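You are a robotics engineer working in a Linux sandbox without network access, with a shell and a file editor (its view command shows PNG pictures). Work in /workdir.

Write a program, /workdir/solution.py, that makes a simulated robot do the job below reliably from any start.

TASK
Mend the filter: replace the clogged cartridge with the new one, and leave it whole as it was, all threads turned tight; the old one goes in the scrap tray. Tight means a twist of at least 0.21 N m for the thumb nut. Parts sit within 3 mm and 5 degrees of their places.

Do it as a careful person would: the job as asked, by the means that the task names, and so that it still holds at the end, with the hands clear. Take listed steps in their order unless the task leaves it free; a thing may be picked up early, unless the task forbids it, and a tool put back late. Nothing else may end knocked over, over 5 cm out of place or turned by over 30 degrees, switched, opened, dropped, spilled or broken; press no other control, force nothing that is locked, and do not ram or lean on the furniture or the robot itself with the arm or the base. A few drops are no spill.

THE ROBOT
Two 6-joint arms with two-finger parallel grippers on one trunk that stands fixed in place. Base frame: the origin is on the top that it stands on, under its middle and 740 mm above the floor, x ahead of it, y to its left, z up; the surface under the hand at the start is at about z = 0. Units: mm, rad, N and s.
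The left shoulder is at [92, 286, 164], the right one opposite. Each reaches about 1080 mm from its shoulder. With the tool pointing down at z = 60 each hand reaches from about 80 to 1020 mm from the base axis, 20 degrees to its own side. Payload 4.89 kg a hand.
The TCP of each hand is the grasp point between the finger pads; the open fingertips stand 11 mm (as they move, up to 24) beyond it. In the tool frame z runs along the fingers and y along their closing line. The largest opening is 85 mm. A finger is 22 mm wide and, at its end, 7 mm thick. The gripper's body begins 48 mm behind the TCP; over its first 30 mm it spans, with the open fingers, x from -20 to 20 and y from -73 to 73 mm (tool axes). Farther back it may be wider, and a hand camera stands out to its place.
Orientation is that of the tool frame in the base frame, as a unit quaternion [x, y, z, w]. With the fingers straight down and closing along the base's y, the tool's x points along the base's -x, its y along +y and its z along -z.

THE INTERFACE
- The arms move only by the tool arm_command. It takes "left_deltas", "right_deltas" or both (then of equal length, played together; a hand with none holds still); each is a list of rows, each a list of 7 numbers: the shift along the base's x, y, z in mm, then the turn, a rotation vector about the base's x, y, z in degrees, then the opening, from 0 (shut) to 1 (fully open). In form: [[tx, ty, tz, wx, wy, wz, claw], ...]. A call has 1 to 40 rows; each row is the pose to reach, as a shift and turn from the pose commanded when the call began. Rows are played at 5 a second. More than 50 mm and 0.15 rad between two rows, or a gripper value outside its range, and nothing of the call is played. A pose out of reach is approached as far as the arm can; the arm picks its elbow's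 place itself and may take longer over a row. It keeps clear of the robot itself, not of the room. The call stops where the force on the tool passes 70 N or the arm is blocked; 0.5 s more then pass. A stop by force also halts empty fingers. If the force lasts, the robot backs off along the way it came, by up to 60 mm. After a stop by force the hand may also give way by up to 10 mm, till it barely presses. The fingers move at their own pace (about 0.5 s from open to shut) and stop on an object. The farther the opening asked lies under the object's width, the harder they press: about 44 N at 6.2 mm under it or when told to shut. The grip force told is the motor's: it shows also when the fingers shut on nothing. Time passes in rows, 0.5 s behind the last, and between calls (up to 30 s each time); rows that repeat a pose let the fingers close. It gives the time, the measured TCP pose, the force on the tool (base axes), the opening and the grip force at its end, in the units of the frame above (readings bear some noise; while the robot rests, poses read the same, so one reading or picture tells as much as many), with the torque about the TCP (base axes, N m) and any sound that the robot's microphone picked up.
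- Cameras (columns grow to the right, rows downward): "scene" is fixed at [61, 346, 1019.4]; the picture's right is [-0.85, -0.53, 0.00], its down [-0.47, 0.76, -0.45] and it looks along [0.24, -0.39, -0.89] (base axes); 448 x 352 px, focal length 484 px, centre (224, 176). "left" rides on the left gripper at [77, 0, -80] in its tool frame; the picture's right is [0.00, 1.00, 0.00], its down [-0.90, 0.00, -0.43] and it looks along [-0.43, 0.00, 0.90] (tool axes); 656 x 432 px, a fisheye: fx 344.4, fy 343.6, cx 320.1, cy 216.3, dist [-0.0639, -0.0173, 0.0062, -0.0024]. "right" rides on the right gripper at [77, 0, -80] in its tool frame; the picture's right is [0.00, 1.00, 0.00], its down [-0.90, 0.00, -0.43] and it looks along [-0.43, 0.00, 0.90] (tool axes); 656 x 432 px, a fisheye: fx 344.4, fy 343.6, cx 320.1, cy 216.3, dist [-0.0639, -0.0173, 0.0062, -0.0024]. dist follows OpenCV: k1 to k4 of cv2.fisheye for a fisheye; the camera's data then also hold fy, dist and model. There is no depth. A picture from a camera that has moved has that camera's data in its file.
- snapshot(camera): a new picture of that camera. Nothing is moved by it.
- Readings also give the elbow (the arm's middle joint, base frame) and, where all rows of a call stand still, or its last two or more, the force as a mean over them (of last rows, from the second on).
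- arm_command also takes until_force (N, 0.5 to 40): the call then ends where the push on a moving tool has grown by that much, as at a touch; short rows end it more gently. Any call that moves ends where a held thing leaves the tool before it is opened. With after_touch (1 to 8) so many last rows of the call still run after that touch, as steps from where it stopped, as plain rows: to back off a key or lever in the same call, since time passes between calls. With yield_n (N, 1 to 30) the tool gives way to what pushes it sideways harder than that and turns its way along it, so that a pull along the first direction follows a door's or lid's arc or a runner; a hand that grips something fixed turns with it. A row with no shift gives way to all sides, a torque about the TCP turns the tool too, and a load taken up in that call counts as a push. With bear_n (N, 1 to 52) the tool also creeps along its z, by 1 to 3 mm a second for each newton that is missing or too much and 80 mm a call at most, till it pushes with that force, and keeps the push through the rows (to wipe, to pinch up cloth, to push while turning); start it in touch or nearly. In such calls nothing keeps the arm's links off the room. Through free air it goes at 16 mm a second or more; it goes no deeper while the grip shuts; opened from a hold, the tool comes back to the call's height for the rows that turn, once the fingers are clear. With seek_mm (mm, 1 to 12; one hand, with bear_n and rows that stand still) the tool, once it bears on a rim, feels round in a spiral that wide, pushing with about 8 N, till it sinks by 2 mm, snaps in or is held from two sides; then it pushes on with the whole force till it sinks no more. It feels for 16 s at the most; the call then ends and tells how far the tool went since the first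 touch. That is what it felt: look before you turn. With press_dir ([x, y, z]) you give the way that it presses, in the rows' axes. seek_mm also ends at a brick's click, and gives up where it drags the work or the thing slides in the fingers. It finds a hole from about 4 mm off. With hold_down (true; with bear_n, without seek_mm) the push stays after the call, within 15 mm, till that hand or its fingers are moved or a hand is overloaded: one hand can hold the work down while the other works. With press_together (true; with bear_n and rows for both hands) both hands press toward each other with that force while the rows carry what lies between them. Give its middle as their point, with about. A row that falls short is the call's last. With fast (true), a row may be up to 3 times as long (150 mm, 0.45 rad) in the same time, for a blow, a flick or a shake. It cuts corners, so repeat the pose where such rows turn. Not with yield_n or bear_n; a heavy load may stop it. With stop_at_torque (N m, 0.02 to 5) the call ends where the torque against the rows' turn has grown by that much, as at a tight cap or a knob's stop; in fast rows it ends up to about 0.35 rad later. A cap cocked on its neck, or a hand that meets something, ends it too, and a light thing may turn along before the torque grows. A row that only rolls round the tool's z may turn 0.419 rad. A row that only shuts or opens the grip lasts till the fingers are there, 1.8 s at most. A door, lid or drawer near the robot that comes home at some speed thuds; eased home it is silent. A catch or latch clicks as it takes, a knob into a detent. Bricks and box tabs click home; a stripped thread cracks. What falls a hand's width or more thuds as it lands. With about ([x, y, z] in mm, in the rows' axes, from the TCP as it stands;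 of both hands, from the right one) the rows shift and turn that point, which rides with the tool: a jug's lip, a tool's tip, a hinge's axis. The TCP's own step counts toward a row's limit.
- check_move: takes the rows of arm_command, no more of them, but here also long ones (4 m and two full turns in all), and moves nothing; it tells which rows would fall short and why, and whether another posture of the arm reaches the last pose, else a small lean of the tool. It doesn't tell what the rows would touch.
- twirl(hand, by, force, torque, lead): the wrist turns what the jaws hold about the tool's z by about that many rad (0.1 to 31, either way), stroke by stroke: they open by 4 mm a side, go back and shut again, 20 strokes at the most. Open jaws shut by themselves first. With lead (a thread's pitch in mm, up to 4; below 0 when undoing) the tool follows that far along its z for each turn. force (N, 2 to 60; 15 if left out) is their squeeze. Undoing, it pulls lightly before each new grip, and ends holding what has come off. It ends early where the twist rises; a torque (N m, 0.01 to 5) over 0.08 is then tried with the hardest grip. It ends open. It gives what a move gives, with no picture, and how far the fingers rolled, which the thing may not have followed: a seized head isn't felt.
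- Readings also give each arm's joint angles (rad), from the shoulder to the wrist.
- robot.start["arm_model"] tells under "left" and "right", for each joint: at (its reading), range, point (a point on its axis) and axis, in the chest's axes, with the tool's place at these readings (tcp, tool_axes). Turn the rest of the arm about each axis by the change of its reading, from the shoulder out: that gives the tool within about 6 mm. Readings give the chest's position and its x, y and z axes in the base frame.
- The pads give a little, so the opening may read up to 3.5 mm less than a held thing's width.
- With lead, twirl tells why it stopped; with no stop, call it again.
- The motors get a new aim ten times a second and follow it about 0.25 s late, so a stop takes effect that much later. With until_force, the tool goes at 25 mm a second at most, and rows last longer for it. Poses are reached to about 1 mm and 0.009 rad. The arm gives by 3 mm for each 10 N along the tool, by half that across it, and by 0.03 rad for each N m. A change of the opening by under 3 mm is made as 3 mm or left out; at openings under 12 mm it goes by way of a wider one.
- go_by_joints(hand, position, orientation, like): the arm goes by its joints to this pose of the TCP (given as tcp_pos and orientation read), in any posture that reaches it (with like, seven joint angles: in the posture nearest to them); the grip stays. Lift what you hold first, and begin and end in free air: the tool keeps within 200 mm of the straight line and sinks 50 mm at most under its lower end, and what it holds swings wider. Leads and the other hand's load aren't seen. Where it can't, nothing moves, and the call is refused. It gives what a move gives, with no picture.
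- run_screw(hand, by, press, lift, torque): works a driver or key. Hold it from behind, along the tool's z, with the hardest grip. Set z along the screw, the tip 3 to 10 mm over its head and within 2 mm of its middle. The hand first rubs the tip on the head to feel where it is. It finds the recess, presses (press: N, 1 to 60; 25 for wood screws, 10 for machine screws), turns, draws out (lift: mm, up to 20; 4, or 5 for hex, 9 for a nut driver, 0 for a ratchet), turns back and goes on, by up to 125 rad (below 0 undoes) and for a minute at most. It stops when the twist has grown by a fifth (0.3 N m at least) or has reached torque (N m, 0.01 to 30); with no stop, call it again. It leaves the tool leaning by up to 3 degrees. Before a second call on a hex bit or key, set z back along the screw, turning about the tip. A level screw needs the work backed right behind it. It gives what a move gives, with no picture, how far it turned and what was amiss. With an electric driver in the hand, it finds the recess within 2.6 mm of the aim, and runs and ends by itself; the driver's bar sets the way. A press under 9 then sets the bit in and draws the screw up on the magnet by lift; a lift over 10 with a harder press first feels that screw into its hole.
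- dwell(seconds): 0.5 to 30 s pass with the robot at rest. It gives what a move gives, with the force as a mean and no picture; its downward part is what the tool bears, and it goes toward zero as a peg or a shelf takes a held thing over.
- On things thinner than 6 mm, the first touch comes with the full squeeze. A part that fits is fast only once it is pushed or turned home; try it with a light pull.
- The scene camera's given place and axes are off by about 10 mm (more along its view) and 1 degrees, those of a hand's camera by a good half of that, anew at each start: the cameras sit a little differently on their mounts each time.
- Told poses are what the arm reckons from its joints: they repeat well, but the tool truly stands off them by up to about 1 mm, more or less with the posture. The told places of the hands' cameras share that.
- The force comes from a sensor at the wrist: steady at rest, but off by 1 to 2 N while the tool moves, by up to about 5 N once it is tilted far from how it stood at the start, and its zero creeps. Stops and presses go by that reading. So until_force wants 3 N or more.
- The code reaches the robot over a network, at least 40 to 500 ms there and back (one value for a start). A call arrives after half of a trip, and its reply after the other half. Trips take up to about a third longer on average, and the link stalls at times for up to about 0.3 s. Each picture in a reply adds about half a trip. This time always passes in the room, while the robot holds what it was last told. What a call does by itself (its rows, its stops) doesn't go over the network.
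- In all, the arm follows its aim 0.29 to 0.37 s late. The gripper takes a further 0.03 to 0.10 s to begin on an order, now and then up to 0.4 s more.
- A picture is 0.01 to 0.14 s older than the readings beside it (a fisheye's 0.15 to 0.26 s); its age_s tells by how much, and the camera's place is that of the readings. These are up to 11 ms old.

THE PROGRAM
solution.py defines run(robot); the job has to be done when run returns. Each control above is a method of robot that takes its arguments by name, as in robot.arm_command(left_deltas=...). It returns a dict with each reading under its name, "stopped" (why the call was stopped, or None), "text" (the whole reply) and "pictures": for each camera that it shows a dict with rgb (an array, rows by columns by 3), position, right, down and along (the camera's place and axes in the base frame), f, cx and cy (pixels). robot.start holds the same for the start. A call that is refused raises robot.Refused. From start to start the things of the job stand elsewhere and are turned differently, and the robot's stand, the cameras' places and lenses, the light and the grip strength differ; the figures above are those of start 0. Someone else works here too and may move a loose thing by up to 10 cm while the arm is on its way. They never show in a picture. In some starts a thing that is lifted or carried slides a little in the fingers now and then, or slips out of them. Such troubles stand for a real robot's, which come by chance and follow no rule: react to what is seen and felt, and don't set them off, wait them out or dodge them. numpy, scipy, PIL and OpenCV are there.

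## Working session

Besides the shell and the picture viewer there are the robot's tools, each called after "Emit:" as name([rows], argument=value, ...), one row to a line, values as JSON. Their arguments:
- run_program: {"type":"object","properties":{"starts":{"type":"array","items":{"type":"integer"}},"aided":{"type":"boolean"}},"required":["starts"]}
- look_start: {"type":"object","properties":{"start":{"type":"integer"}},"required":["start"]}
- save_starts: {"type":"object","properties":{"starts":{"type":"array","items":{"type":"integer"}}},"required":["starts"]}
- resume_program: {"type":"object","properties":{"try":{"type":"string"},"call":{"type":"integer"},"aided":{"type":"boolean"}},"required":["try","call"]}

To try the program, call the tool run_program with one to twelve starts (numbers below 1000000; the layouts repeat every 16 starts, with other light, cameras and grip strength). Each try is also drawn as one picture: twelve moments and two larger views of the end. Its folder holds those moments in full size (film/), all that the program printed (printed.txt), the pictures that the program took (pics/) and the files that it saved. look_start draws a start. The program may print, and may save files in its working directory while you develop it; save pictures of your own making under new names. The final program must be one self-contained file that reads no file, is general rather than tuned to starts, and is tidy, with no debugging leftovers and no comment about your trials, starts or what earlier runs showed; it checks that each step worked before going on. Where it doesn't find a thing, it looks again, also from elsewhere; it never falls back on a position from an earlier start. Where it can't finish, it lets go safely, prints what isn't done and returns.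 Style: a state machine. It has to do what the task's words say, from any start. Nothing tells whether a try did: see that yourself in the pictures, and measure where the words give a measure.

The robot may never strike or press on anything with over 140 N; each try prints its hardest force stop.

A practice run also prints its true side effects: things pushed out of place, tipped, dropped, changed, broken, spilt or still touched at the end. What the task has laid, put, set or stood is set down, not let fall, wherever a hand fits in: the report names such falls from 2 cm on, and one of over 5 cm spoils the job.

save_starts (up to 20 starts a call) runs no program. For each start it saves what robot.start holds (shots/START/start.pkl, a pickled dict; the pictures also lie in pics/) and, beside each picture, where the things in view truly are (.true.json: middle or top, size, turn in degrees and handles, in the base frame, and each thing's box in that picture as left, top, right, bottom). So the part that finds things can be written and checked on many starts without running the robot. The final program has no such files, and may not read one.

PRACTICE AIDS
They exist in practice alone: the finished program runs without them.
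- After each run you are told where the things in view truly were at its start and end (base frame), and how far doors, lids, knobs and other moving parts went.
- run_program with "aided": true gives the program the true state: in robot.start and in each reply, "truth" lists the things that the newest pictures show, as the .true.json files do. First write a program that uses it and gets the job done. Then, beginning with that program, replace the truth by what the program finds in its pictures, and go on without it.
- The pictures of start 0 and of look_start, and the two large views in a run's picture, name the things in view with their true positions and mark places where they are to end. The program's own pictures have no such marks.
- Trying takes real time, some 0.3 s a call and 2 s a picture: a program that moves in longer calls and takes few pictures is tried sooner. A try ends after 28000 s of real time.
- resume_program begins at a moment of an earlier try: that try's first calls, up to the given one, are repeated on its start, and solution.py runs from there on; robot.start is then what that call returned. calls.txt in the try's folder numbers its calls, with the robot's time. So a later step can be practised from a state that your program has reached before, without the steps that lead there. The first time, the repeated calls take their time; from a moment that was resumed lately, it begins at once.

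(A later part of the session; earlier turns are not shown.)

```bash
cd /workdir; ls; wc -l src/*.py; cat src/g_job.py
```

```text
dev
final_v1.py
pics
runs
shots
solution.py
src
src_v1
src_v2
src_v3
src_v4
src_v5
src_v6
src_v7
src_v8
src_v9
start0
  129 src/a_geometry.py
   83 src/b_things.py
  274 src/c_vision.py
   59 src/d_table.py
  150 src/e_hand.py
  267 src/f_plan.py
  604 src/g_job.py
 1566 total
# ---------------------------------------------------------------------------- the job

class Goal(Enum):
    TABLE = "set aside"
    TRAY = "put in the scrap tray"
    SEAT = "fitted"
    TIGHT = "turned tight"


class State(Enum):
    SURVEY = auto()
    GAUGE = auto()
    TAKE_STOCK = auto()
    LOCATE = auto()
    SEARCH = auto()
    DRAG = auto()
    MAKE_ROOM = auto()
    GRIP = auto()
    LEVEL = auto()
    UNSCREW = auto()
    CARRY = auto()
    PUT_DOWN = auto()
    SCREW = auto()
    TIGHTEN = auto()
    NEXT_STEP = auto()
    INSPECT = auto()
    RECOVER = auto()
    GIVE_UP = auto()
    DONE = auto()


LOOKOUTS = [np.array([x, y, 380.0]) for x, y in ((380, 300), (270, 160), (230, -40), (370, -130))]
STOWED = Pose(np.array([420.0, -480.0, 420.0]))
HOVER = 70.0                # the height over a grasp from which a thing is measured
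THREAD = 6.5                # a nut's travel on its stud
STROKE_LEAD = 2 * Hand.ROLL / 360       # the thread's pitch is 1 mm
NUT_LOOSE = 37.0            # the opening that clears a nut between strokes
TIGHT = 0.35                # N m; 0.21 is asked, the rest covers the sensor's noise
MOST_TROUBLES, MOST_STATES = 6, 120      # in one step


class Job:
    """The state machine. Each state is the method of its name, and returns the next state."""

    def __init__(self, robot):
        self.refused = robot.Refused
        self.hand, self.idle_hand = Hand(robot, "left"), Hand(robot, "right")
        self.snapshot = lambda: robot.snapshot(camera="left")["pictures"]["left"]
        self.camera = Camera(robot.start["pictures"]["left"], self.hand.tcp, self.hand.axes)
        self.table = Table()
        self.filter, self.frame, self.nozzles, self.views = None, np.zeros((0, 3)), None, []

        nuts = [Thing(f"{name} thumb nut", NUT, np.array([0, side * STUD_Y, 185]))
                for name, side in (("left", 1), ("right", -1))]
        shell = [Thing("yoke", YOKE, 173 * UP), Thing("bell", BELL, 24 * UP),
                 Thing("screen", SCREEN, 24 * UP), Thing("end cap", CAP, 104 * UP)]
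        self.old, self.new = Thing("clogged cartridge", CLOGGED, 24 * UP), Thing("new cartridge", NEW, 24 * UP)
        self.tray = Thing("scrap tray", TRAY)
        self.parts = [*nuts, *shell, self.old]
        self.things = [*self.parts, self.new, self.tray]
        self.steps = [(thing, Goal.TABLE) for thing in nuts + shell]
        self.steps += [(self.old, Goal.TRAY), (self.new, Goal.SEAT)]
        self.steps += [(thing, Goal.SEAT) for thing in reversed(nuts + shell)]
        self.steps += [(nuts[k], Goal.TIGHT) for k in (1, 0, 1)] + [(self.old, Goal.TRAY)]

        self.started = False        # all things have been found
        self.holding = False        # the step's thing hangs in the fingers
        self.regrip = False         # it has to be set aside and taken anew
        self.landing = None         # place and turn of the descent to come
        self.lookouts = None        # what is left of the current search
        self.troubles, self.states = [], 0

    def run(self):
        state = State.SURVEY
        while state is not State.DONE:
            self.states += 1
            try:
                state = getattr(self, state.name.lower())()
            except (Trouble, self.refused) as trouble:
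                self.troubles.append(str(trouble))
                state = State.RECOVER
            if state is not State.DONE and (len(self.troubles) > MOST_TROUBLES or self.states > MOST_STATES):
                state = State.GIVE_UP

    # ---- helpers

    @property
    def thing(self):
        return self.steps[0][0]

    @property
    def goal(self):
        return self.steps[0][1]

    def others(self, thing):
        return [other for other in self.things if other is not thing and other.place is not None]

    def obstacles(self):
        return np.vstack([self.frame, *(other.cloud() for other in self.others(self.thing))])

    def planner(self):
        return Planner(self.hand, self.table, self.obstacles(), self.load())

    def parking(self, thing):
        spare = any(other.upright is SCREEN and other.place[2] > 10 for other in self.others(self.thing))
        return self.planner().parking(thing, spare)

    def right(self, thing):
        """Where the fallen thing in the fingers can be stood up; from then on it counts as turned that way."""
        for righted in thing.rightings():
            landing = self.parking(righted)
            if landing:
                thing.tip, thing.hold, self.regrip = righted.tip, righted.hold, True
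                return landing
        return None

    def load(self):
        return self.thing.cloud_in_hand()[::7] if self.holding else np.zeros((0, 3))

    def lift_clear(self, towards=None):
        """Rise to the height at which the hand can cross to a pose, and tell the rest of the way."""
        top, *rest = self.planner().route(towards or self.hand.aim)
        if top.place[2] > self.hand.aim.place[2] + 1:
            self.hand.rise(top.place[2])
        return rest

    def ease_off(self):
        """The arm is caught at an end of its reach: shift the hand, and take back lean, so that it can rise again."""
        hand, planner = self.hand, self.planner()
        for share, shift in product((1, 0.8, 0.6), circle(15, 0, 8)):
            eased = hand.aim.but(place=hand.aim.place + shift, pitch=share * hand.aim.pitch)
            if planner.room(eased) and hand.reaches(*eased.way_to(planner.route(eased)[0], 10, 1)):
                hand.move(eased)
                return

    def cross(self, pose):
        """Go over everything to above a pose."""
        self.hand.move(*(p.but(gap=0 if self.holding else pose.gap) for p in self.lift_clear(pose)), rest=1)
        self.check_grip()

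    def go(self, pose):
        """Bring the empty hand to a pose, from above."""
        hand = self.hand
        if apart(pose.place, hand.aim.place) > 6 or abs(pose.yaw - hand.aim.yaw) + abs(pose.pitch - hand.aim.pitch) > 5:
            self.cross(pose)
        elif pose.place[2] > hand.aim.place[2] + 1:
            hand.rise(pose.place[2])
        level = pose.at(hand.aim.place[2])
        if apart(level.place, hand.aim.place) + abs(level.yaw - hand.aim.yaw) + abs(level.gap - hand.aim.gap) > 0.1:
            hand.move(level, rest=1)
        if pose.place[2] < hand.aim.place[2] - 1 and hand.feel_down(pose.place[2]):
            raise Trouble(f"the hand met something on its way to the {self.thing.name}")

    def check_grip(self):
        if self.holding and not self.hand.grips(self.thing.hold):
            raise Trouble(f"the {self.thing.name} has left the fingers")

    def look(self):
        return View(self.camera, self.snapshot(), self.hand.tcp, float(self.hand.read("opening")))

    def look_from(self, pose):
        self.cross(pose)
        return self.past_load(self.look())

    def past_load(self, view):
        if self.holding:
            view.paint(view.open, view.tcp + self.load() @ view.axes.T, 0.0, rim=6)
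        return view

    def spot(self, thing, views):
        """Note where the pictures agree on showing a thing."""
        if self.started and thing is not self.tray:
            seen = [s for view in views for s in self.strays(thing, view)]
        else:
            seen = [s for view in views for s in sightings(view, thing.kind, around(view.tcp * [1, 1, 0], 330))]

        def votes(one):
            credit = 1.0 if self.table.ground[self.table.index(one.place)] < 170 else 0.3
            near = [s for s in seen if s.kind is one.kind and apart(s.place, one.place) < 12] if len(views) > 1 else []
            return credit * sum(s.quality * s.tinted * max(s.evidence, 1) for s in (one, *near))

        if seen:
            thing.note(max(seen, key=votes))
        return bool(seen)

    def strays(self, thing, view):
        """Sightings of a part in the filter, or standing or fallen where nothing else is known to be."""
        upright, table = thing.upright, self.table
        places = around(view.tcp * [1, 1, 0], 330)
        taken = (table.stamp(self.obstacles()) > 10) | (table.ground > 170) | table.beyond
        places = places[~taken[table.index(places)]]
        seen = sightings(view, upright, around(thing.seat, 70 if upright is NUT else 30))
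        if upright is YOKE:
            seen += perched_yokes(view, thing.seat, self.filter.axes)
        for kind, cloud in [(NUT, self.nozzles), *((other.kind, other.cloud()) for other in self.others(thing))]:
            if kind.resembles(upright) and kind is not TRAY:
                view.paint(view.open, cloud, 0.0, rim=2)
        seen += sightings(view, upright, places)
        if upright.resembles(TRAY):         # the tray and the filter's foot can pass for a fallen grey part
            for cloud in (self.tray.cloud(), self.frame[self.frame[:, 2] < 10]):
                view.paint(view.open, cloud, 0.0, rim=1)
        return seen + [s for tip in upright.rests for s in sightings(view, tipped(upright, tip), places)]

    def hunt(self, thing):
        """Look for a thing from one place after another: round the hand first, then over the whole table."""
        hand = self.hand
        if self.lookouts is None:
            here = hand.aim.at(320).place
            poses = [(here, turn) for turn in (0, 120, -120)] + [(p, 0) for p in here + circle(130, 0, 4)]
            poses += [(p, turn) for turn in (0, -100) for p in LOOKOUTS]
            self.lookouts = (Pose(place, hand.swing(place) + turn) for place, turn in poses)
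        for pose in self.lookouts:
            if self.planner().in_reach(pose) and self.spot_from(pose, thing) and self.confirms(thing):
                return
        raise Trouble(f"the {thing.name} is nowhere to be seen")

    def confirms(self, thing):
        """Whether a fallen thing shows at the same place from straight above, where both its ends are in sight."""
        for _ in range(3):
            above = self.hand.unwound(Pose(thing.place, self.hand.aim.yaw).at(300))
            if not (thing.tip and self.planner().in_reach(above)):
                return True
            if not self.spot_from(above, thing):
                return False
            if apart(thing.place, above.place) < 12:
                return True
        return False

    def spot_from(self, pose, thing):
        view = self.look_from(pose)
        self.table.carve(view)
        return self.spot(thing, [view])

    def on_stud(self, thing):
        return thing.kind is NUT and apart(thing.place, thing.seat) < 3 and thing.place[2] > thing.seat[2] - 4

    def in_tray(self, place, rim):
        x, y, z = (place - self.tray.place) @ spin(z=self.tray.turn)
        return abs(x) < 63 - rim and abs(y) < 53 - rim and z < 8

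    def arrived(self, view, seen):
        """Whether the step's thing is seen to stand where the step wants it."""
        thing, place = self.thing, seen.place
        if lean(seen.axes) > 5 or thing.in_the_way or (thing.fell and self.goal is not Goal.TABLE):
            return False
        if self.goal is Goal.TRAY:
            view.paint(view.open, thing.cloud(), 0.0, rim=3)
            return self.in_tray(place, 24) and view.bare(place + circle(34, 0, 40)) < 0.5
        if thing.tip:
            return False
        if self.goal is Goal.TABLE:
            return place[2] < 3 and not self.in_tray(place, 0)
        square = thing.kind.round or abs(wrap(thing.turn - heading(self.filter.axes), 180)) < 4
        return square and apart(place, thing.seat) < 3 and abs(place[2] - thing.seat[2]) < 3

    def gauge_hold(self, view):
        """Measure how the held thing has slid or tipped in the fingers; false if it can't be made out."""
        thing, hold, axes = self.thing, self.thing.hold, self.hand.aim.axes
        level = spin(z=self.hand.aim.yaw)
        own = level @ spin(z=-hold.angle)
        slack = np.array([0.5, 3, 5, 2, 0, 0.5] if hold.angle % 180 else [3, 0.5, 5, 0, 2, 0])
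        foot, reaches = view.tcp + axes @ hold.offset, (14, 10, 8, 6, 4, 3, 2, 2)
        seen = fit([view], thing.kind, foot, own, slack, reaches=reaches)
        ahead, _, up = seen.axes[:, 2] @ level
        tip = np.degrees(np.arctan2(ahead, up))
        if abs(tip) < 3.5:
            seen, tip = fit([view], thing.kind, foot, own, slack * [1, 1, 1, 0, 0, 0], reaches=reaches), 0.0
        if seen.quality < 0.28:
            return False
        slid = (seen.place - foot) @ axes
        slid[abs(slid) < (2.5, np.inf, 1.2)] = 0        # no more than the measure's own error
        thing.hold = replace(hold, pitch=self.hand.aim.pitch + tip, offset=hold.offset + slid)
        return True

    def foot(self):
        return self.hand.tcp + self.hand.aim.axes @ self.thing.hold.offset

    def let_go(self):
        if self.hand.read("opening") > 3:       # fingers shut on nothing stay shut, lest they catch on something
            self.hand.set_gap(self.thing.hold.gap if self.thing.hold else 85)
        self.holding = self.regrip = False

    def wind_back(self, z, yaw):
        """Let go of the nut on its stud, and roll the wrist to where the next stroke begins."""
        hand = self.hand
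        loose = Pose(self.thing.seat, hand.aim.yaw, gap=NUT_LOOSE).at(z)
        hand.move(hand.aim.but(gap=NUT_LOOSE), loose, loose.but(yaw=yaw), turn=hand.QUICK_ROLL, rest=2)

    def pinch(self):
        self.hand.set_gap(0)
        if not self.hand.grips(self.thing.hold):
            raise Trouble(f"the {self.thing.name} isn't between the fingers")

    # ---- states

    def survey(self):
        """Stow the other arm, look over the table and find the filter."""
        self.idle_hand.move(STOWED)
        yaw = (0, -50, 50)[len(self.troubles) % 3]
        self.views = [self.look_from(Pose(place, yaw)) for place in LOOKOUTS]
        seen = [spot_filter(view, view.tcp * [1, 1, 0], 330) for view in self.views]
        self.filter = max(filter(None, seen), key=lambda s: s.quality, default=None)
        if not self.filter:
            raise Trouble("the filter is nowhere to be seen")
        return State.GAUGE

    def gauge(self):
        """Look at the filter from four sides: that gives its pose and the error of the camera's mount."""
        hand, near = self.hand, []
        over = Pose(self.filter.place).at(270)
        self.cross(over)
        hand.move(over)
        middle = hand.swing(over.place) + (0, -25, 25)[len(self.troubles) % 3]
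        for turn in (-135, -45, 45, 135):
            hand.move(over.but(yaw=middle + turn), turn=hand.QUICK_ROLL, rest=1)
            near.append(self.look())
        far = [view for view in self.views if view.shows(self.filter.place + 185 * UP)]
        whole = gauge_filter(far, near, self.filter)
        if not whole:
            self.camera.mount = np.zeros(6)
            raise Trouble("the filter can't be made out from close by")
        self.filter, self.camera.mount = whole, whole.mount
        sides = [whole.place + (NOZZLES * [side, 1, 1]) @ whole.axes.T for side in (-1, 1)]
        self.nozzles = max(sides, key=lambda box: sum(view.tinted(NUT, box) - view.bare(box) for view in near))
        self.frame = np.vstack([whole.place + FRAME.cloud @ whole.axes.T, self.nozzles])
        for thing in (*self.parts, self.new):
            thing.seat = whole.place + whole.axes @ thing.seat
        for thing in self.parts:
            thing.move_to(thing.seat, thing.turn if thing.kind.round else heading(whole.axes))
        self.views += near
        for view in self.views:
            self.table.carve(view)
        self.table.find_edges()
        self.table.explain(self.frame)
        return State.TAKE_STOCK

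    def take_stock(self):
        """Find the new cartridge and the tray before anything is taken apart."""
        for thing in (self.new, self.tray):
            self.lookouts = None
            if not self.spot(thing, self.views):
                self.hunt(thing)
            self.table.explain(thing.cloud())
        self.table.fence(self.idle_hand.base, 235)
        self.started, self.lookouts, self.troubles = True, None, []
        return State.LOCATE

    def locate(self):
        """Measure the step's thing from just above, and choose what to do with it."""
        thing = self.thing
        grasp = self.planner().grasp(thing)
        if not grasp:
            flat = thing.kind.round and thing.cloud()[:, 2].max() < 25
            return State.DRAG if thing.tip or flat else State.MAKE_ROOM
        thing.hold, thing.turn = grasp
        before = thing.place, thing.turn
        self.go(self.hand.unwound(thing.grasp_pose()).raised(HOVER))
        view = self.look()
        seen = measure(view, thing.kind, thing.place, thing.axes)
        if not seen:
            thing.barred += (self.hand.aim,)
            return State.SEARCH
        thing.note(seen)
        if apart(thing.place, before[0]) > 6 or abs(thing.turn - before[1]) > 5:
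            return State.LOCATE
        self.lookouts = None
        if self.goal in (Goal.SEAT, Goal.TIGHT) and self.on_stud(thing):
            down = thing.place[2] < thing.seat[2] + 2.5
            return State.TIGHTEN if down and self.goal is Goal.TIGHT else State.SCREW
        return State.NEXT_STEP if self.arrived(view, seen) else State.GRIP

    def search(self):
        self.hunt(self.thing)
        return State.LOCATE

    def drag(self):
        """The thing has fallen where it can't be held: press on it and pull it into the open."""
        hand, drag = self.hand, self.planner().drag(self.thing)
        if not drag:
            return State.MAKE_ROOM
        start, end = drag
        self.go(start.raised(12))
        if not hand.feel_down(start.place[2] - 10):
            raise Trouble(f"the {self.thing.name} isn't under the fingers")
        pressed = hand.aim.raised(-3.5)         # the arm gives, and makes about 10 N of that
        hand.move(pressed, end.at(pressed.place[2]), step=8, rest=1)
        self.lookouts = None
        return State.SEARCH

    def make_room(self):
        """No hold is to be had: first set aside what stands next to the thing, else look at it afresh."""
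        thing = self.thing
        if self.goal is Goal.TRAY and self.in_tray(thing.place, 20):
            return State.NEXT_STEP
        loose = [other for other in self.others(thing) if other.place[2] < 10 and other is not self.tray
                 and not other.in_the_way and apart(other.cloud(), thing.place).min() < 80]
        thing.barred = ()
        if not loose:
            return State.SEARCH
        nearest = min(loose, key=lambda other: apart(other.cloud(), thing.place).min())
        nearest.in_the_way = True
        self.steps.insert(0, (nearest, Goal.TABLE))
        return State.LOCATE

    def grip(self):
        """Come down round the thing, see that it is still there, and shut the fingers."""
        thing, hand = self.thing, self.hand
        if self.on_stud(thing):
            thing.place = thing.seat * [1, 1, 0] + thing.place[2] * UP
        self.go(hand.unwound(thing.grasp_pose()))
        seen = fit([self.look()], thing.kind, thing.place, thing.axes, (4, 4, 0, 0, 0, 0))
        if seen.quality < (0.2 if thing.tip or thing.fell else 0.28) or apart(seen.place, thing.place) > 3.5:
            thing.barred += (hand.aim,)
            return State.LOCATE
        if self.on_stud(thing):
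            return State.UNSCREW
        self.pinch()
        self.holding = True
        return State.LEVEL if thing.slant.any() else State.CARRY

    def level(self):
        """Turn the slanting yoke level about its higher end, so that it doesn't jam on its stud."""
        yoke, hand = self.thing, self.hand
        slant, yoke.slant = yoke.slant @ hand.aim.axes[:, 1], np.zeros(3)
        yoke.hold = replace(yoke.hold, pitch=yoke.hold.pitch + slant)
        pose = hand.unwound(yoke.grasp_pose()).raised(STUD_Y * np.radians(abs(slant)))
        hand.move(pose.but(gap=0), step=3, turn=2, rest=1)
        return State.CARRY

    def unscrew(self):
        """Turn the nut up its stud, stroke by stroke, till a light pull finds it free."""
        nut, hand = self.thing, self.hand
        middle, z = hand.swing(nut.seat), hand.aim.place[2]
        for _ in range(10):
            self.wind_back(z, middle - hand.ROLL)
            unloaded = hand.read("contact_force")[2]
            self.pinch()
            z = min(z + STROKE_LEAD, nut.seat[2] + THREAD + NUT.grip + 0.5)
            turned = hand.aim.at(z + 0.5).but(yaw=middle + hand.ROLL)
            hand.move(turned, turned.at(z + 2.5), turn=hand.QUICK_ROLL, rest=2)
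            if hand.read("contact_force")[2] - unloaded > -2.7:
                self.holding = True
                self.check_grip()
                return State.CARRY
        raise Trouble(f"the {nut.name} doesn't come off")

    def carry(self):
        """Take the held thing to above its goal, and see that both are as expected."""
        thing, goal, planner = self.thing, self.goal, self.planner()
        self.landing = landing = None
        self.lift_clear()
        self.check_grip()
        if thing.tip and not self.regrip:
            goal, landing = Goal.TABLE, self.right(thing)
        elif goal is Goal.TRAY and not self.regrip:
            landing = planner.landing(thing, self.tray.place + 4 * UP, thing.turn)
        elif goal is not Goal.TABLE and not self.regrip:
            start = thing.seat + (THREAD * UP if thing.kind is NUT else 0)
            landing = planner.landing(thing, start, thing.turn if thing.kind.round else heading(self.filter.axes))
        if not landing:
            goal, landing = Goal.TABLE, self.parking(thing)
        if not landing:
            raise Trouble(f"there is no room to put the {thing.name}")
        self.landing = place, turn = landing
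        self.cross(self.hand.unwound(thing.hold.pose(place, turn)))
        view = self.look()
        if not self.gauge_hold(view) and goal is not Goal.TABLE:
            self.regrip = True
            return State.CARRY
        self.past_load(view)
        if goal is Goal.TABLE:
            if abs(thing.hold.pitch) < 45 and view.bare(thing.footprint(place, turn)) < 0.8:
                self.table.block(thing.footprint(place, turn))
                return State.CARRY
        elif goal is Goal.TRAY:
            seen = fit([view], TRAY, self.tray.place, spin(z=self.tray.turn), (6, 6, 0, 0, 0, 3))
            if seen.quality < 0.2 or seen.tinted < 0.4:
                self.hunt(self.tray)
                return State.CARRY
            self.tray.note(seen)
            self.landing = self.tray.place + 4 * UP, turn
        return State.PUT_DOWN

    def put_down(self):
        """Lower the thing till it touches, and let go only if it has come all the way down."""
        thing, hand, (place, turn) = self.thing, self.hand, self.landing
        pose = hand.unwound(thing.hold.pose(place, turn)).but(gap=0)
        hand.move(pose.at(hand.aim.place[2]))
        fitting = place[2] > 10
        for last_try in (False, True):
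            touched = hand.feel_down(pose.place[2] - (8 if fitting else 20))
            self.check_grip()
            gauged = self.gauge_hold(self.look())
            short = self.foot()[2] - place[2]
            if fitting and thing.kind is NUT and short < -4:
                thing.tip = 180.0                       # only upside down does it slide over the thread
                break
            if touched and (short < (3 if fitting else 6) or not (gauged or fitting)):
                thing.move_to(place, turn)
                thing.tip, thing.fell, thing.barred = thing.settled_tip, False, ()
                self.let_go()
                return State.LOCATE
            if last_try or not (fitting and touched):
                break
            hand.seek()
        if fitting:
            self.regrip = True
        else:
            self.table.block(thing.footprint(place, turn))
        return State.CARRY

    def screw(self):
        """Run the nut down its stud till the twist rises."""
        nut, hand = self.thing, self.hand
        middle, lowest = hand.swing(nut.seat), nut.seat[2] + NUT.grip
        z = max(nut.place[2] + NUT.grip, lowest)
        self.go(Pose(nut.seat, hand.aim.yaw, gap=NUT.gap).at(z))
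        for _ in range(12):
            self.wind_back(z, middle + hand.ROLL)
            self.pinch()
            z = max(z - STROKE_LEAD, lowest)
            if hand.move(hand.aim.at(max(z - 1, lowest)).but(yaw=middle - hand.ROLL), turn=10, stop_at_torque=0.12):
                break
        else:
            return State.UNSCREW
        if z > lowest + 2.5:
            return State.UNSCREW
        self.let_go()
        nut.place = nut.seat
        return State.LOCATE if self.goal is Goal.TIGHT else State.NEXT_STEP

    def tighten(self):
        """Turn the nut on in small steps till the wrist reads the twist."""
        nut, hand = self.thing, self.hand
        z = nut.seat[2] + NUT.grip
        self.go(Pose(nut.seat, hand.aim.yaw, gap=NUT.gap).at(z))
        self.wind_back(z, hand.swing(nut.seat) + 90)
        unloaded = np.mean(list(hand.twists([hand.aim] * 4)))
        self.pinch()
        latest = deque([0.0] * 3, maxlen=3)
        for twist in hand.twists(hand.aim.way_to(hand.aim.but(yaw=hand.aim.yaw - 150), 1, 3)):
            latest.append(twist - unloaded)
            if np.mean(latest) > TIGHT:
                break
        self.let_go()
        return State.NEXT_STEP if np.mean(latest) > TIGHT else State.SCREW

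    def next_step(self):
        self.lift_clear()
        if len(self.steps) == 1:
            return State.INSPECT
        self.steps.pop(0)
        self.troubles, self.states = [], 0
        return State.LOCATE

    def inspect(self):
        """See the filter whole, and leave the hand well above it."""
        over = Pose(self.filter.place).at(300)
        whole = fit([self.look_from(over)], FILTER, self.filter.place, self.filter.axes, (3, 3, 0, 0, 0, 3))
        self.hand.rise(400)
        good = whole.likely and apart(whole.place, self.filter.place) < 3
        print("The filter is mended." if good else "All steps are done, but the filter doesn't look whole.")
        return State.DONE

    def recover(self):
        """After a trouble: carry on with what is still held, else let go, draw back and look again."""
        self.lookouts = None
        if self.troubles[-2:] == [OUT_OF_REACH] * 2:
            self.ease_off()
        if self.holding and self.hand.grips(self.thing.hold):
            if self.landing and self.landing[0][2] < 1:     # try another spot on the table
                self.table.block(self.thing.footprint(*self.landing))
            return State.CARRY
        lost = self.holding
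        self.thing.fell |= lost
        self.thing.barred += () if lost else (self.hand.aim,) * 2
        self.let_go()
        self.lift_clear()
        if not self.started:
            return State.TAKE_STOCK if len(self.frame) else State.SURVEY
        return State.SEARCH if lost or self.thing.tip else State.LOCATE

    def give_up(self):
        """Set down what is held, draw back, and tell what is left."""
        set_down = (self.cross_to_free_spot, lambda: self.hand.feel_down(fingertip(0))) if self.holding else ()
        for wind_up in (*set_down, self.let_go, self.lift_clear):
            try:
                wind_up()
            except (Trouble, self.refused) as trouble:
                print(f"While drawing back: {trouble}.")
        stuck = f"no headway with the {self.thing.name}"
        print(f"Stopped: {stuck if self.states > MOST_STATES else self.troubles[-1]}.")
        for left in dict.fromkeys(f"Not done: the {thing.name} isn't {goal.value}." for thing, goal in self.steps):
            print(left)
        return State.DONE

    def cross_to_free_spot(self):
        landing = self.parking(self.thing)
        if landing:
            self.cross(self.hand.unwound(self.thing.hold.pose(*landing)))


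def run(robot):
    Job(robot).run()
```

```bash
cd /workdir; cat src/f_plan.py
```

```text
# ---------------------------------------------------------------------------- planning

@dataclass(frozen=True)
class Hold:
    """How a thing sits in the fingers."""
    angle: float            # the hand's yaw less the thing's turn
    pitch: float            # the hand's pitch when the thing rests
    offset: np.ndarray      # the thing's foot in the tool's frame
    width: float
    gap: float

    @classmethod
    def plain(cls, kind, angle, lean=0.0, along=0.0):
        """The usual hold, or one that leans from it or lies farther along a fallen thing.

        A fallen thing is taken so that a quarter turn of the hand can right it.
        """
        pitch = lean + (0 if not kind.tip else 30 if angle else -60)
        pads = np.array([along, 0, kind.grip - kind.pads])
        if kind.tip:        # the fingers' corners have to clear the table before and after that turn
            pads = np.maximum(pads, [16 + kind.shape.cloud[:, 0].min(), 0, 18])
        else:
            pads[2] += np.abs(spin(y=pitch)[2]) @ [11, 0, 12] - 12
        return cls(angle, pitch, kind.pads * UP - pads @ Pose(UP, angle, pitch).axes, kind.width, kind.gap)

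    @property
    def axes(self):
        """The tool's axes in the thing's frame."""
        return Pose(UP, self.angle, self.pitch).axes

    def pose(self, place, turn):
        pose = Pose(place, turn + self.angle, self.pitch, self.gap)
        return pose.but(place=place - pose.axes @ self.offset)


@dataclass(eq=False)
class Thing:
    name: str
    upright: Kind
    seat: np.ndarray = None         # its place in the filter
    place: np.ndarray = None        # where it was last seen or put
    turn: float = 45.0
    tip: float = 0.0
    slant: np.ndarray = field(default_factory=lambda: np.zeros(3))      # of a yoke that hangs on one stud
    hold: Hold = None
    barred: tuple = ()              # the hand's poses that have failed where it is now
    in_the_way: bool = False
    fell: bool = False              # it has dropped, and not been set down since

    @property
    def kind(self):
        return tipped(self.upright, self.tip)

    @property
    def axes(self):
        return spin(*self.slant) @ spin(z=self.turn)

    def cloud(self):
        return self.place + self.kind.shape.cloud @ self.axes.T

    def footprint(self, place, turn):
        return place + (self.kind.shape.cloud * [1, 1, 0]) @ spin(z=turn).T

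    def cloud_in_hand(self):
        return self.hold.offset + self.kind.shape.cloud @ self.hold.axes

    def grasp_pose(self):
        return self.hold.pose(self.place, self.turn)

    def allows(self, pose):
        """Whether the pose, or one like it, has failed no more than once."""
        return sum(abs(wrap(pose.yaw - bad.yaw)) + 3 * abs(pose.pitch - bad.pitch) < 50 for bad in self.barred) < 2

    def move_to(self, place, turn):
        if self.place is not None and np.linalg.norm(place - self.place) > 10:
            self.barred, self.in_the_way = (), False
        self.place, self.turn = place, turn

    def note(self, seen):
        self.tip, period = seen.kind.tip, seen.kind.period
        self.slant = np.degrees(np.cross(UP, seen.axes[:, 2])) * (seen.kind is YOKE and lean(seen.axes) > 6)
        self.move_to(seen.place, self.turn + (period and wrap(heading(seen.axes) - self.turn, period)))

    def rightings(self):
        """The held thing as the hand may turn it up: to its next rest, or far enough to settle on its foot."""
        rest, hold = max(tip for tip in (0, *self.upright.rests) if tip < self.tip), self.hold
        for tip in np.arange(rest, max(rest, self.upright.settles) + 1, 15):
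            after = replace(self, tip=tip)
            turned = replace(hold, pitch=hold.pitch + (self.tip - tip) * (-1 if hold.angle else 1))
            shift = self.kind.shape.origin @ hold.axes - after.kind.shape.origin @ turned.axes
            yield replace(after, hold=replace(turned, offset=hold.offset + shift))

    @property
    def settled_tip(self):
        return self.tip if self.tip > self.upright.settles else 0.0


WRIST, FOREARM = disc(50, -54), disc(60, -66)       # the undersides of their housings


@cache
def underside(gap):
    """The fingers, their knuckles, the gripper's body, its camera and the box opposite, in the tool's frame."""
    half, tip = gap / 2, fingertip(gap)
    plates = [((-11, 11), (half, half + 12), tip), ((-18, 18), (half, half + 28), tip - 36), ((-20, 20), (0, 73), -48),
              ((40, 105), (0, 28), -78), ((-59, -30), (0, 19), -83), ((-59, -30), (0, 19), -124)]
    side = np.vstack([lattice(x, y, (z, z), step=6) for x, y, z in plates])
    return np.vstack([side, side * [1, -1, 1], disc(42, -100), *(circle(42, z, 40) for z in range(-120, -201, -20))])


class Planner:
    """Chooses poses that keep the hand and its load clear of the given obstacles and of all else on the table."""

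    def __init__(self, hand, table, obstacles, load):
        self.hand, self.table, self.load = hand, table, load
        self.heights = table.heights(obstacles)
        last_resort = np.minimum(self.heights, STUD_TOP + 6) * (self.heights > 34)     # low things can be felt for
        self.layers = [table.grown(last_resort, 4), *(table.grown(self.heights, margin) for margin in (4, 8, 16))]

    def body(self, pose):
        """The underside of the hand, of the wrist's three housings and of the forearm's end."""
        ahead, side, _ = spin(z=self.hand.swing(pose.wrist)).T
        middle = pose.wrist + 100 * unit(np.cross(side, pose.axes[:, 2]))
        forearm = [middle + 127 * side + along * (UP - ahead) for along in (0, 50, 100, 150)]
        wrist = pose.wrist, middle, middle + 64 * side
        arm = np.vstack([at + WRIST for at in wrist] + [at + FOREARM for at in forearm])
        arm = arm[(arm[:, 0] > 170) | (arm[:, 2] < STUD_TOP)]       # the robot keeps clear of itself
        return np.vstack([pose.place + underside(pose.gap) @ pose.axes.T, arm])

    def room(self, pose):
        """How many of the margins the pose keeps."""
        points = self.body(pose)
        index = self.table.index(points)
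        if points[:, 0].max() > self.table.wall - 10:
            return 0
        return sum((layer[index] < points[:, 2]).all() for layer in self.layers)

    def upright(self, pose):
        """The pose without its lean. Close to the arm's base the tool has to swing out under the wrist."""
        cramped = apart(pose.place, self.hand.base) < Hand.NEAREST
        return pose.but(pitch=0, place=pose.wrist if cramped else pose.place)

    def route(self, end):
        """The way over everything to above a pose: straight up, across with the hand upright, and into its lean."""
        start = self.hand.aim
        route = [start, self.upright(start), self.upright(end), end]
        height = 0.0
        for pose in (p.at(0) for a, b in zip(route, route[1:]) for p in (a, *a.way_to(b, 16, 10))):
            load = pose.place + self.load @ pose.axes.T
            points = np.vstack([load, *(self.body(pose.but(gap=gap)) for gap in (0, 85))])
            under = np.maximum(self.layers[-1][self.table.index(points)], STUD_TOP)
            height = max(height, (under + 15 - points[:, 2]).max())
        start_height, end_height = (max(height, pose.place[2]) for pose in (start, end))
        return [pose.at(z) for pose, z in zip(route, (start_height, start_height, end_height, end_height))]

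    def in_reach(self, pose, leeway=0.0):
        """Whether the hand can get to the pose, with so much to spare towards the other arm."""
        if not self.room(pose):
            return False
        way = [*self.route(pose), pose]
        return self.hand.reaches(*way, *(p.but(place=p.place - [0, leeway, 0]) for p in (pose, way[-2])))

    def best(self, place, options):
        """Of (drawback, hold, turn) options at a place, the hold and turn that serve best and are in reach."""
        rated = []
        for drawback, hold, turn in options:
            pose = self.hand.unwound(hold.pose(place, turn))
            room = self.hand.at_ease(pose) and self.room(pose)
            if room:
                rated.append(((room == 1, drawback, -room), pose, hold, turn))
        rated.sort(key=lambda entry: entry[0])
        return next(((hold, turn) for _, pose, hold, turn in rated[:30] if self.in_reach(pose)), None)

    @staticmethod
    def turns(kind, turn):
        """The turns that are as good as the given one, the nearest first."""
        step = 15 if kind.round else 360 if kind.tip else kind.period
        return [turn + wrap(more) for more in sorted(range(0, 360, step), key=lambda more: abs(wrap(more)))]

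    def grasp(self, thing):
        """A hold for the thing where it rests, and the thing's turn to go with it."""
        kind = thing.kind
        angles, leans, shifts = (0,) if kind.round else (-90,), (0, -10, 10, -20, 20, -35, 35), (0,)
        if kind.tip:
            angles, leans = (180, 0), (*leans, -50, 60)
            shifts = np.arange(0, min(kind.shape.cloud[:, 0].min() + 16, -1), -22)
        holds = [(abs(lean) - shift / 3, Hold.plain(kind, angle, lean, shift))
                 for angle in angles for lean in leans for shift in shifts]
        return self.best(thing.place, [
            (drawback, hold, turn) for turn in self.turns(kind, thing.turn) for drawback, hold in holds
            if -72 < hold.pitch < 45 and thing.allows(hold.pose(thing.place, turn))])

    def clearances(self, floor=0):
        """Maps of the distance to the nearest thing, and to the nearest tall one or the end of the easy reach."""
        free, open_air = (self.table.distance_to(self.table.beyond | (self.heights > z)) for z in (floor, 60))
        return free, np.minimum(open_air, 330 - abs(apart(self.table.cells, self.hand.base) - 510))

    def presses(self, top, turn):
        """Poses in reach that set the lowest edge of the shut fingertips on a point, the squarest first."""
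        for skew, pitch, side in product((0, 30, -30, 60, -60, 90), (0, -15, 15, -30, 30, -45), (-90, 90)):
            pose = Pose(top, turn + side + skew, pitch, 0)
            edge = pose.axes @ [9 * np.sign(pitch), 0, fingertip(0)]
            pose = self.hand.unwound(pose.but(place=top - edge))
            if self.hand.at_ease(pose) and self.in_reach(pose):
                yield pose

    def drag(self, thing):
        """Where shut fingers can press on a low thing, and where they then go to pull or roll it into the open."""
        cloud, axes, rolls = thing.kind.shape.cloud, spin(z=thing.turn), 0 < thing.tip < 180
        top = thing.place + axes @ [cloud[:, 0].mean(), 0, cloud[:, 2].max()]
        spine = top + np.outer(np.linspace(-0.35, 0.35, 8) * np.ptp(cloud[:, 0]), axes[:, 0])
        shifts = lattice(*([(-304, 304), (-16, 16)] if rolls else [(-80, 80)] * 2), (0, 0), step=16)
        lanes = spine + (shifts @ axes.T)[:, None, None] * np.linspace(0, 1, 30)[:, None, None]
        floor = min(self.heights[self.table.index(top)], 6)        # it may lie on the filter's foot
        free, open_air = (distance[self.table.index(lanes)].min(-1) for distance in self.clearances(floor))
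        gain = np.minimum(open_air[:, -1], 110) - open_air[:, 0] - 0.1 * np.linalg.norm(shifts, axis=1)
        gain[free.min(1) < np.minimum(free[:, 0], 14)] = 0
        for k, press in product(np.argsort(-gain)[:(gain > 4).sum()], islice(self.presses(top, thing.turn), 12)):
            start, end = (press.but(place=press.place + axes @ (shifts[k] * share))
                          for share in ([0, -0.5 * rolls, 0], [1, 1 + 0.5 * rolls, 0]))     # rolling takes twice the way
            clear = all(self.hand.at_ease(pose) and self.room(pose) for pose in start.way_to(end, 10, 1))
            if clear and self.in_reach(end):
                return start, end
        return None

    def landing(self, thing, place, turn):
        """The place and turn at which the held thing can be put down there."""
        option = self.best(place, [(0, thing.hold, turn) for turn in self.turns(thing.kind, turn)])
        return option and (place, option[1])

    def parking(self, thing, spare):
        """A roomy place and turn on the table, well within reach, with little to fall on along the way there.

        The screen falls over most easily and needs the most room; with spare, the roomiest spot is left for it.
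        """
        table, kind, near = self.table, thing.kind, thing.seat
        if not -72 < thing.hold.pitch < 45:
            return None
        holds = thing.hold, Hold.plain(tipped(thing.upright, thing.settled_tip), thing.hold.angle)
        free, open_air = self.clearances()
        spots = table.cells[free > 30][::5]
        spots = spots[abs(apart(spots, self.hand.base) - 530) < 200]
        if thing.in_the_way:
            spots = spots[apart(spots, thing.place) > 120]
        air = np.minimum(open_air, free + 70)[table.index(spots)]
        way = near + (spots - near)[:, None] * np.linspace(0, 1, 40)[:, None]
        cost = apart(spots, near) * (0.08 + 0.2 * (free[table.index(way)] < 25).mean(1))
        cost -= air * (1.0 if kind is SCREEN else 0.3)
        if spare:
            cost += np.maximum(160 - apart(spots, spots[air.argmax()]), 0)
        foot = np.unique(np.round(kind.shape.cloud / 6) * [6, 6, 0], axis=0)
        turns = np.arange(-180, 180, 15.0)
        clear = np.array([free[table.index(spots[:, None] + foot @ spin(z=turn).T)].min(1) for turn in turns])
        roll = abs(wrap(turns + thing.hold.angle - self.hand.swing(near)))[:, None]
        merit = np.where(clear > 12, 1.5 * np.minimum(clear, 60) - cost - 0.02 * roll, -np.inf)
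        order = list(zip(*np.unravel_index(np.argsort(-merit, axis=None)[:30000], merit.shape)))
        for margins, (t, k) in product((4, 2), order):
            if np.isinf(merit[t, k]):
                continue
            poses = [self.hand.unwound(hold.pose(spots[k], turns[t])) for hold in holds]
            if all(self.hand.at_ease(pose) and self.room(pose) >= margins for pose in poses):
                if all(self.in_reach(pose, leeway=20) for pose in poses[:2 if thing.settled_tip else 1]):
                    return spots[k], turns[t]
                merit[np.ix_(abs(wrap(turns - turns[t])) < 50, apart(spots, spots[k]) < 60)] = -np.inf
        return None
```

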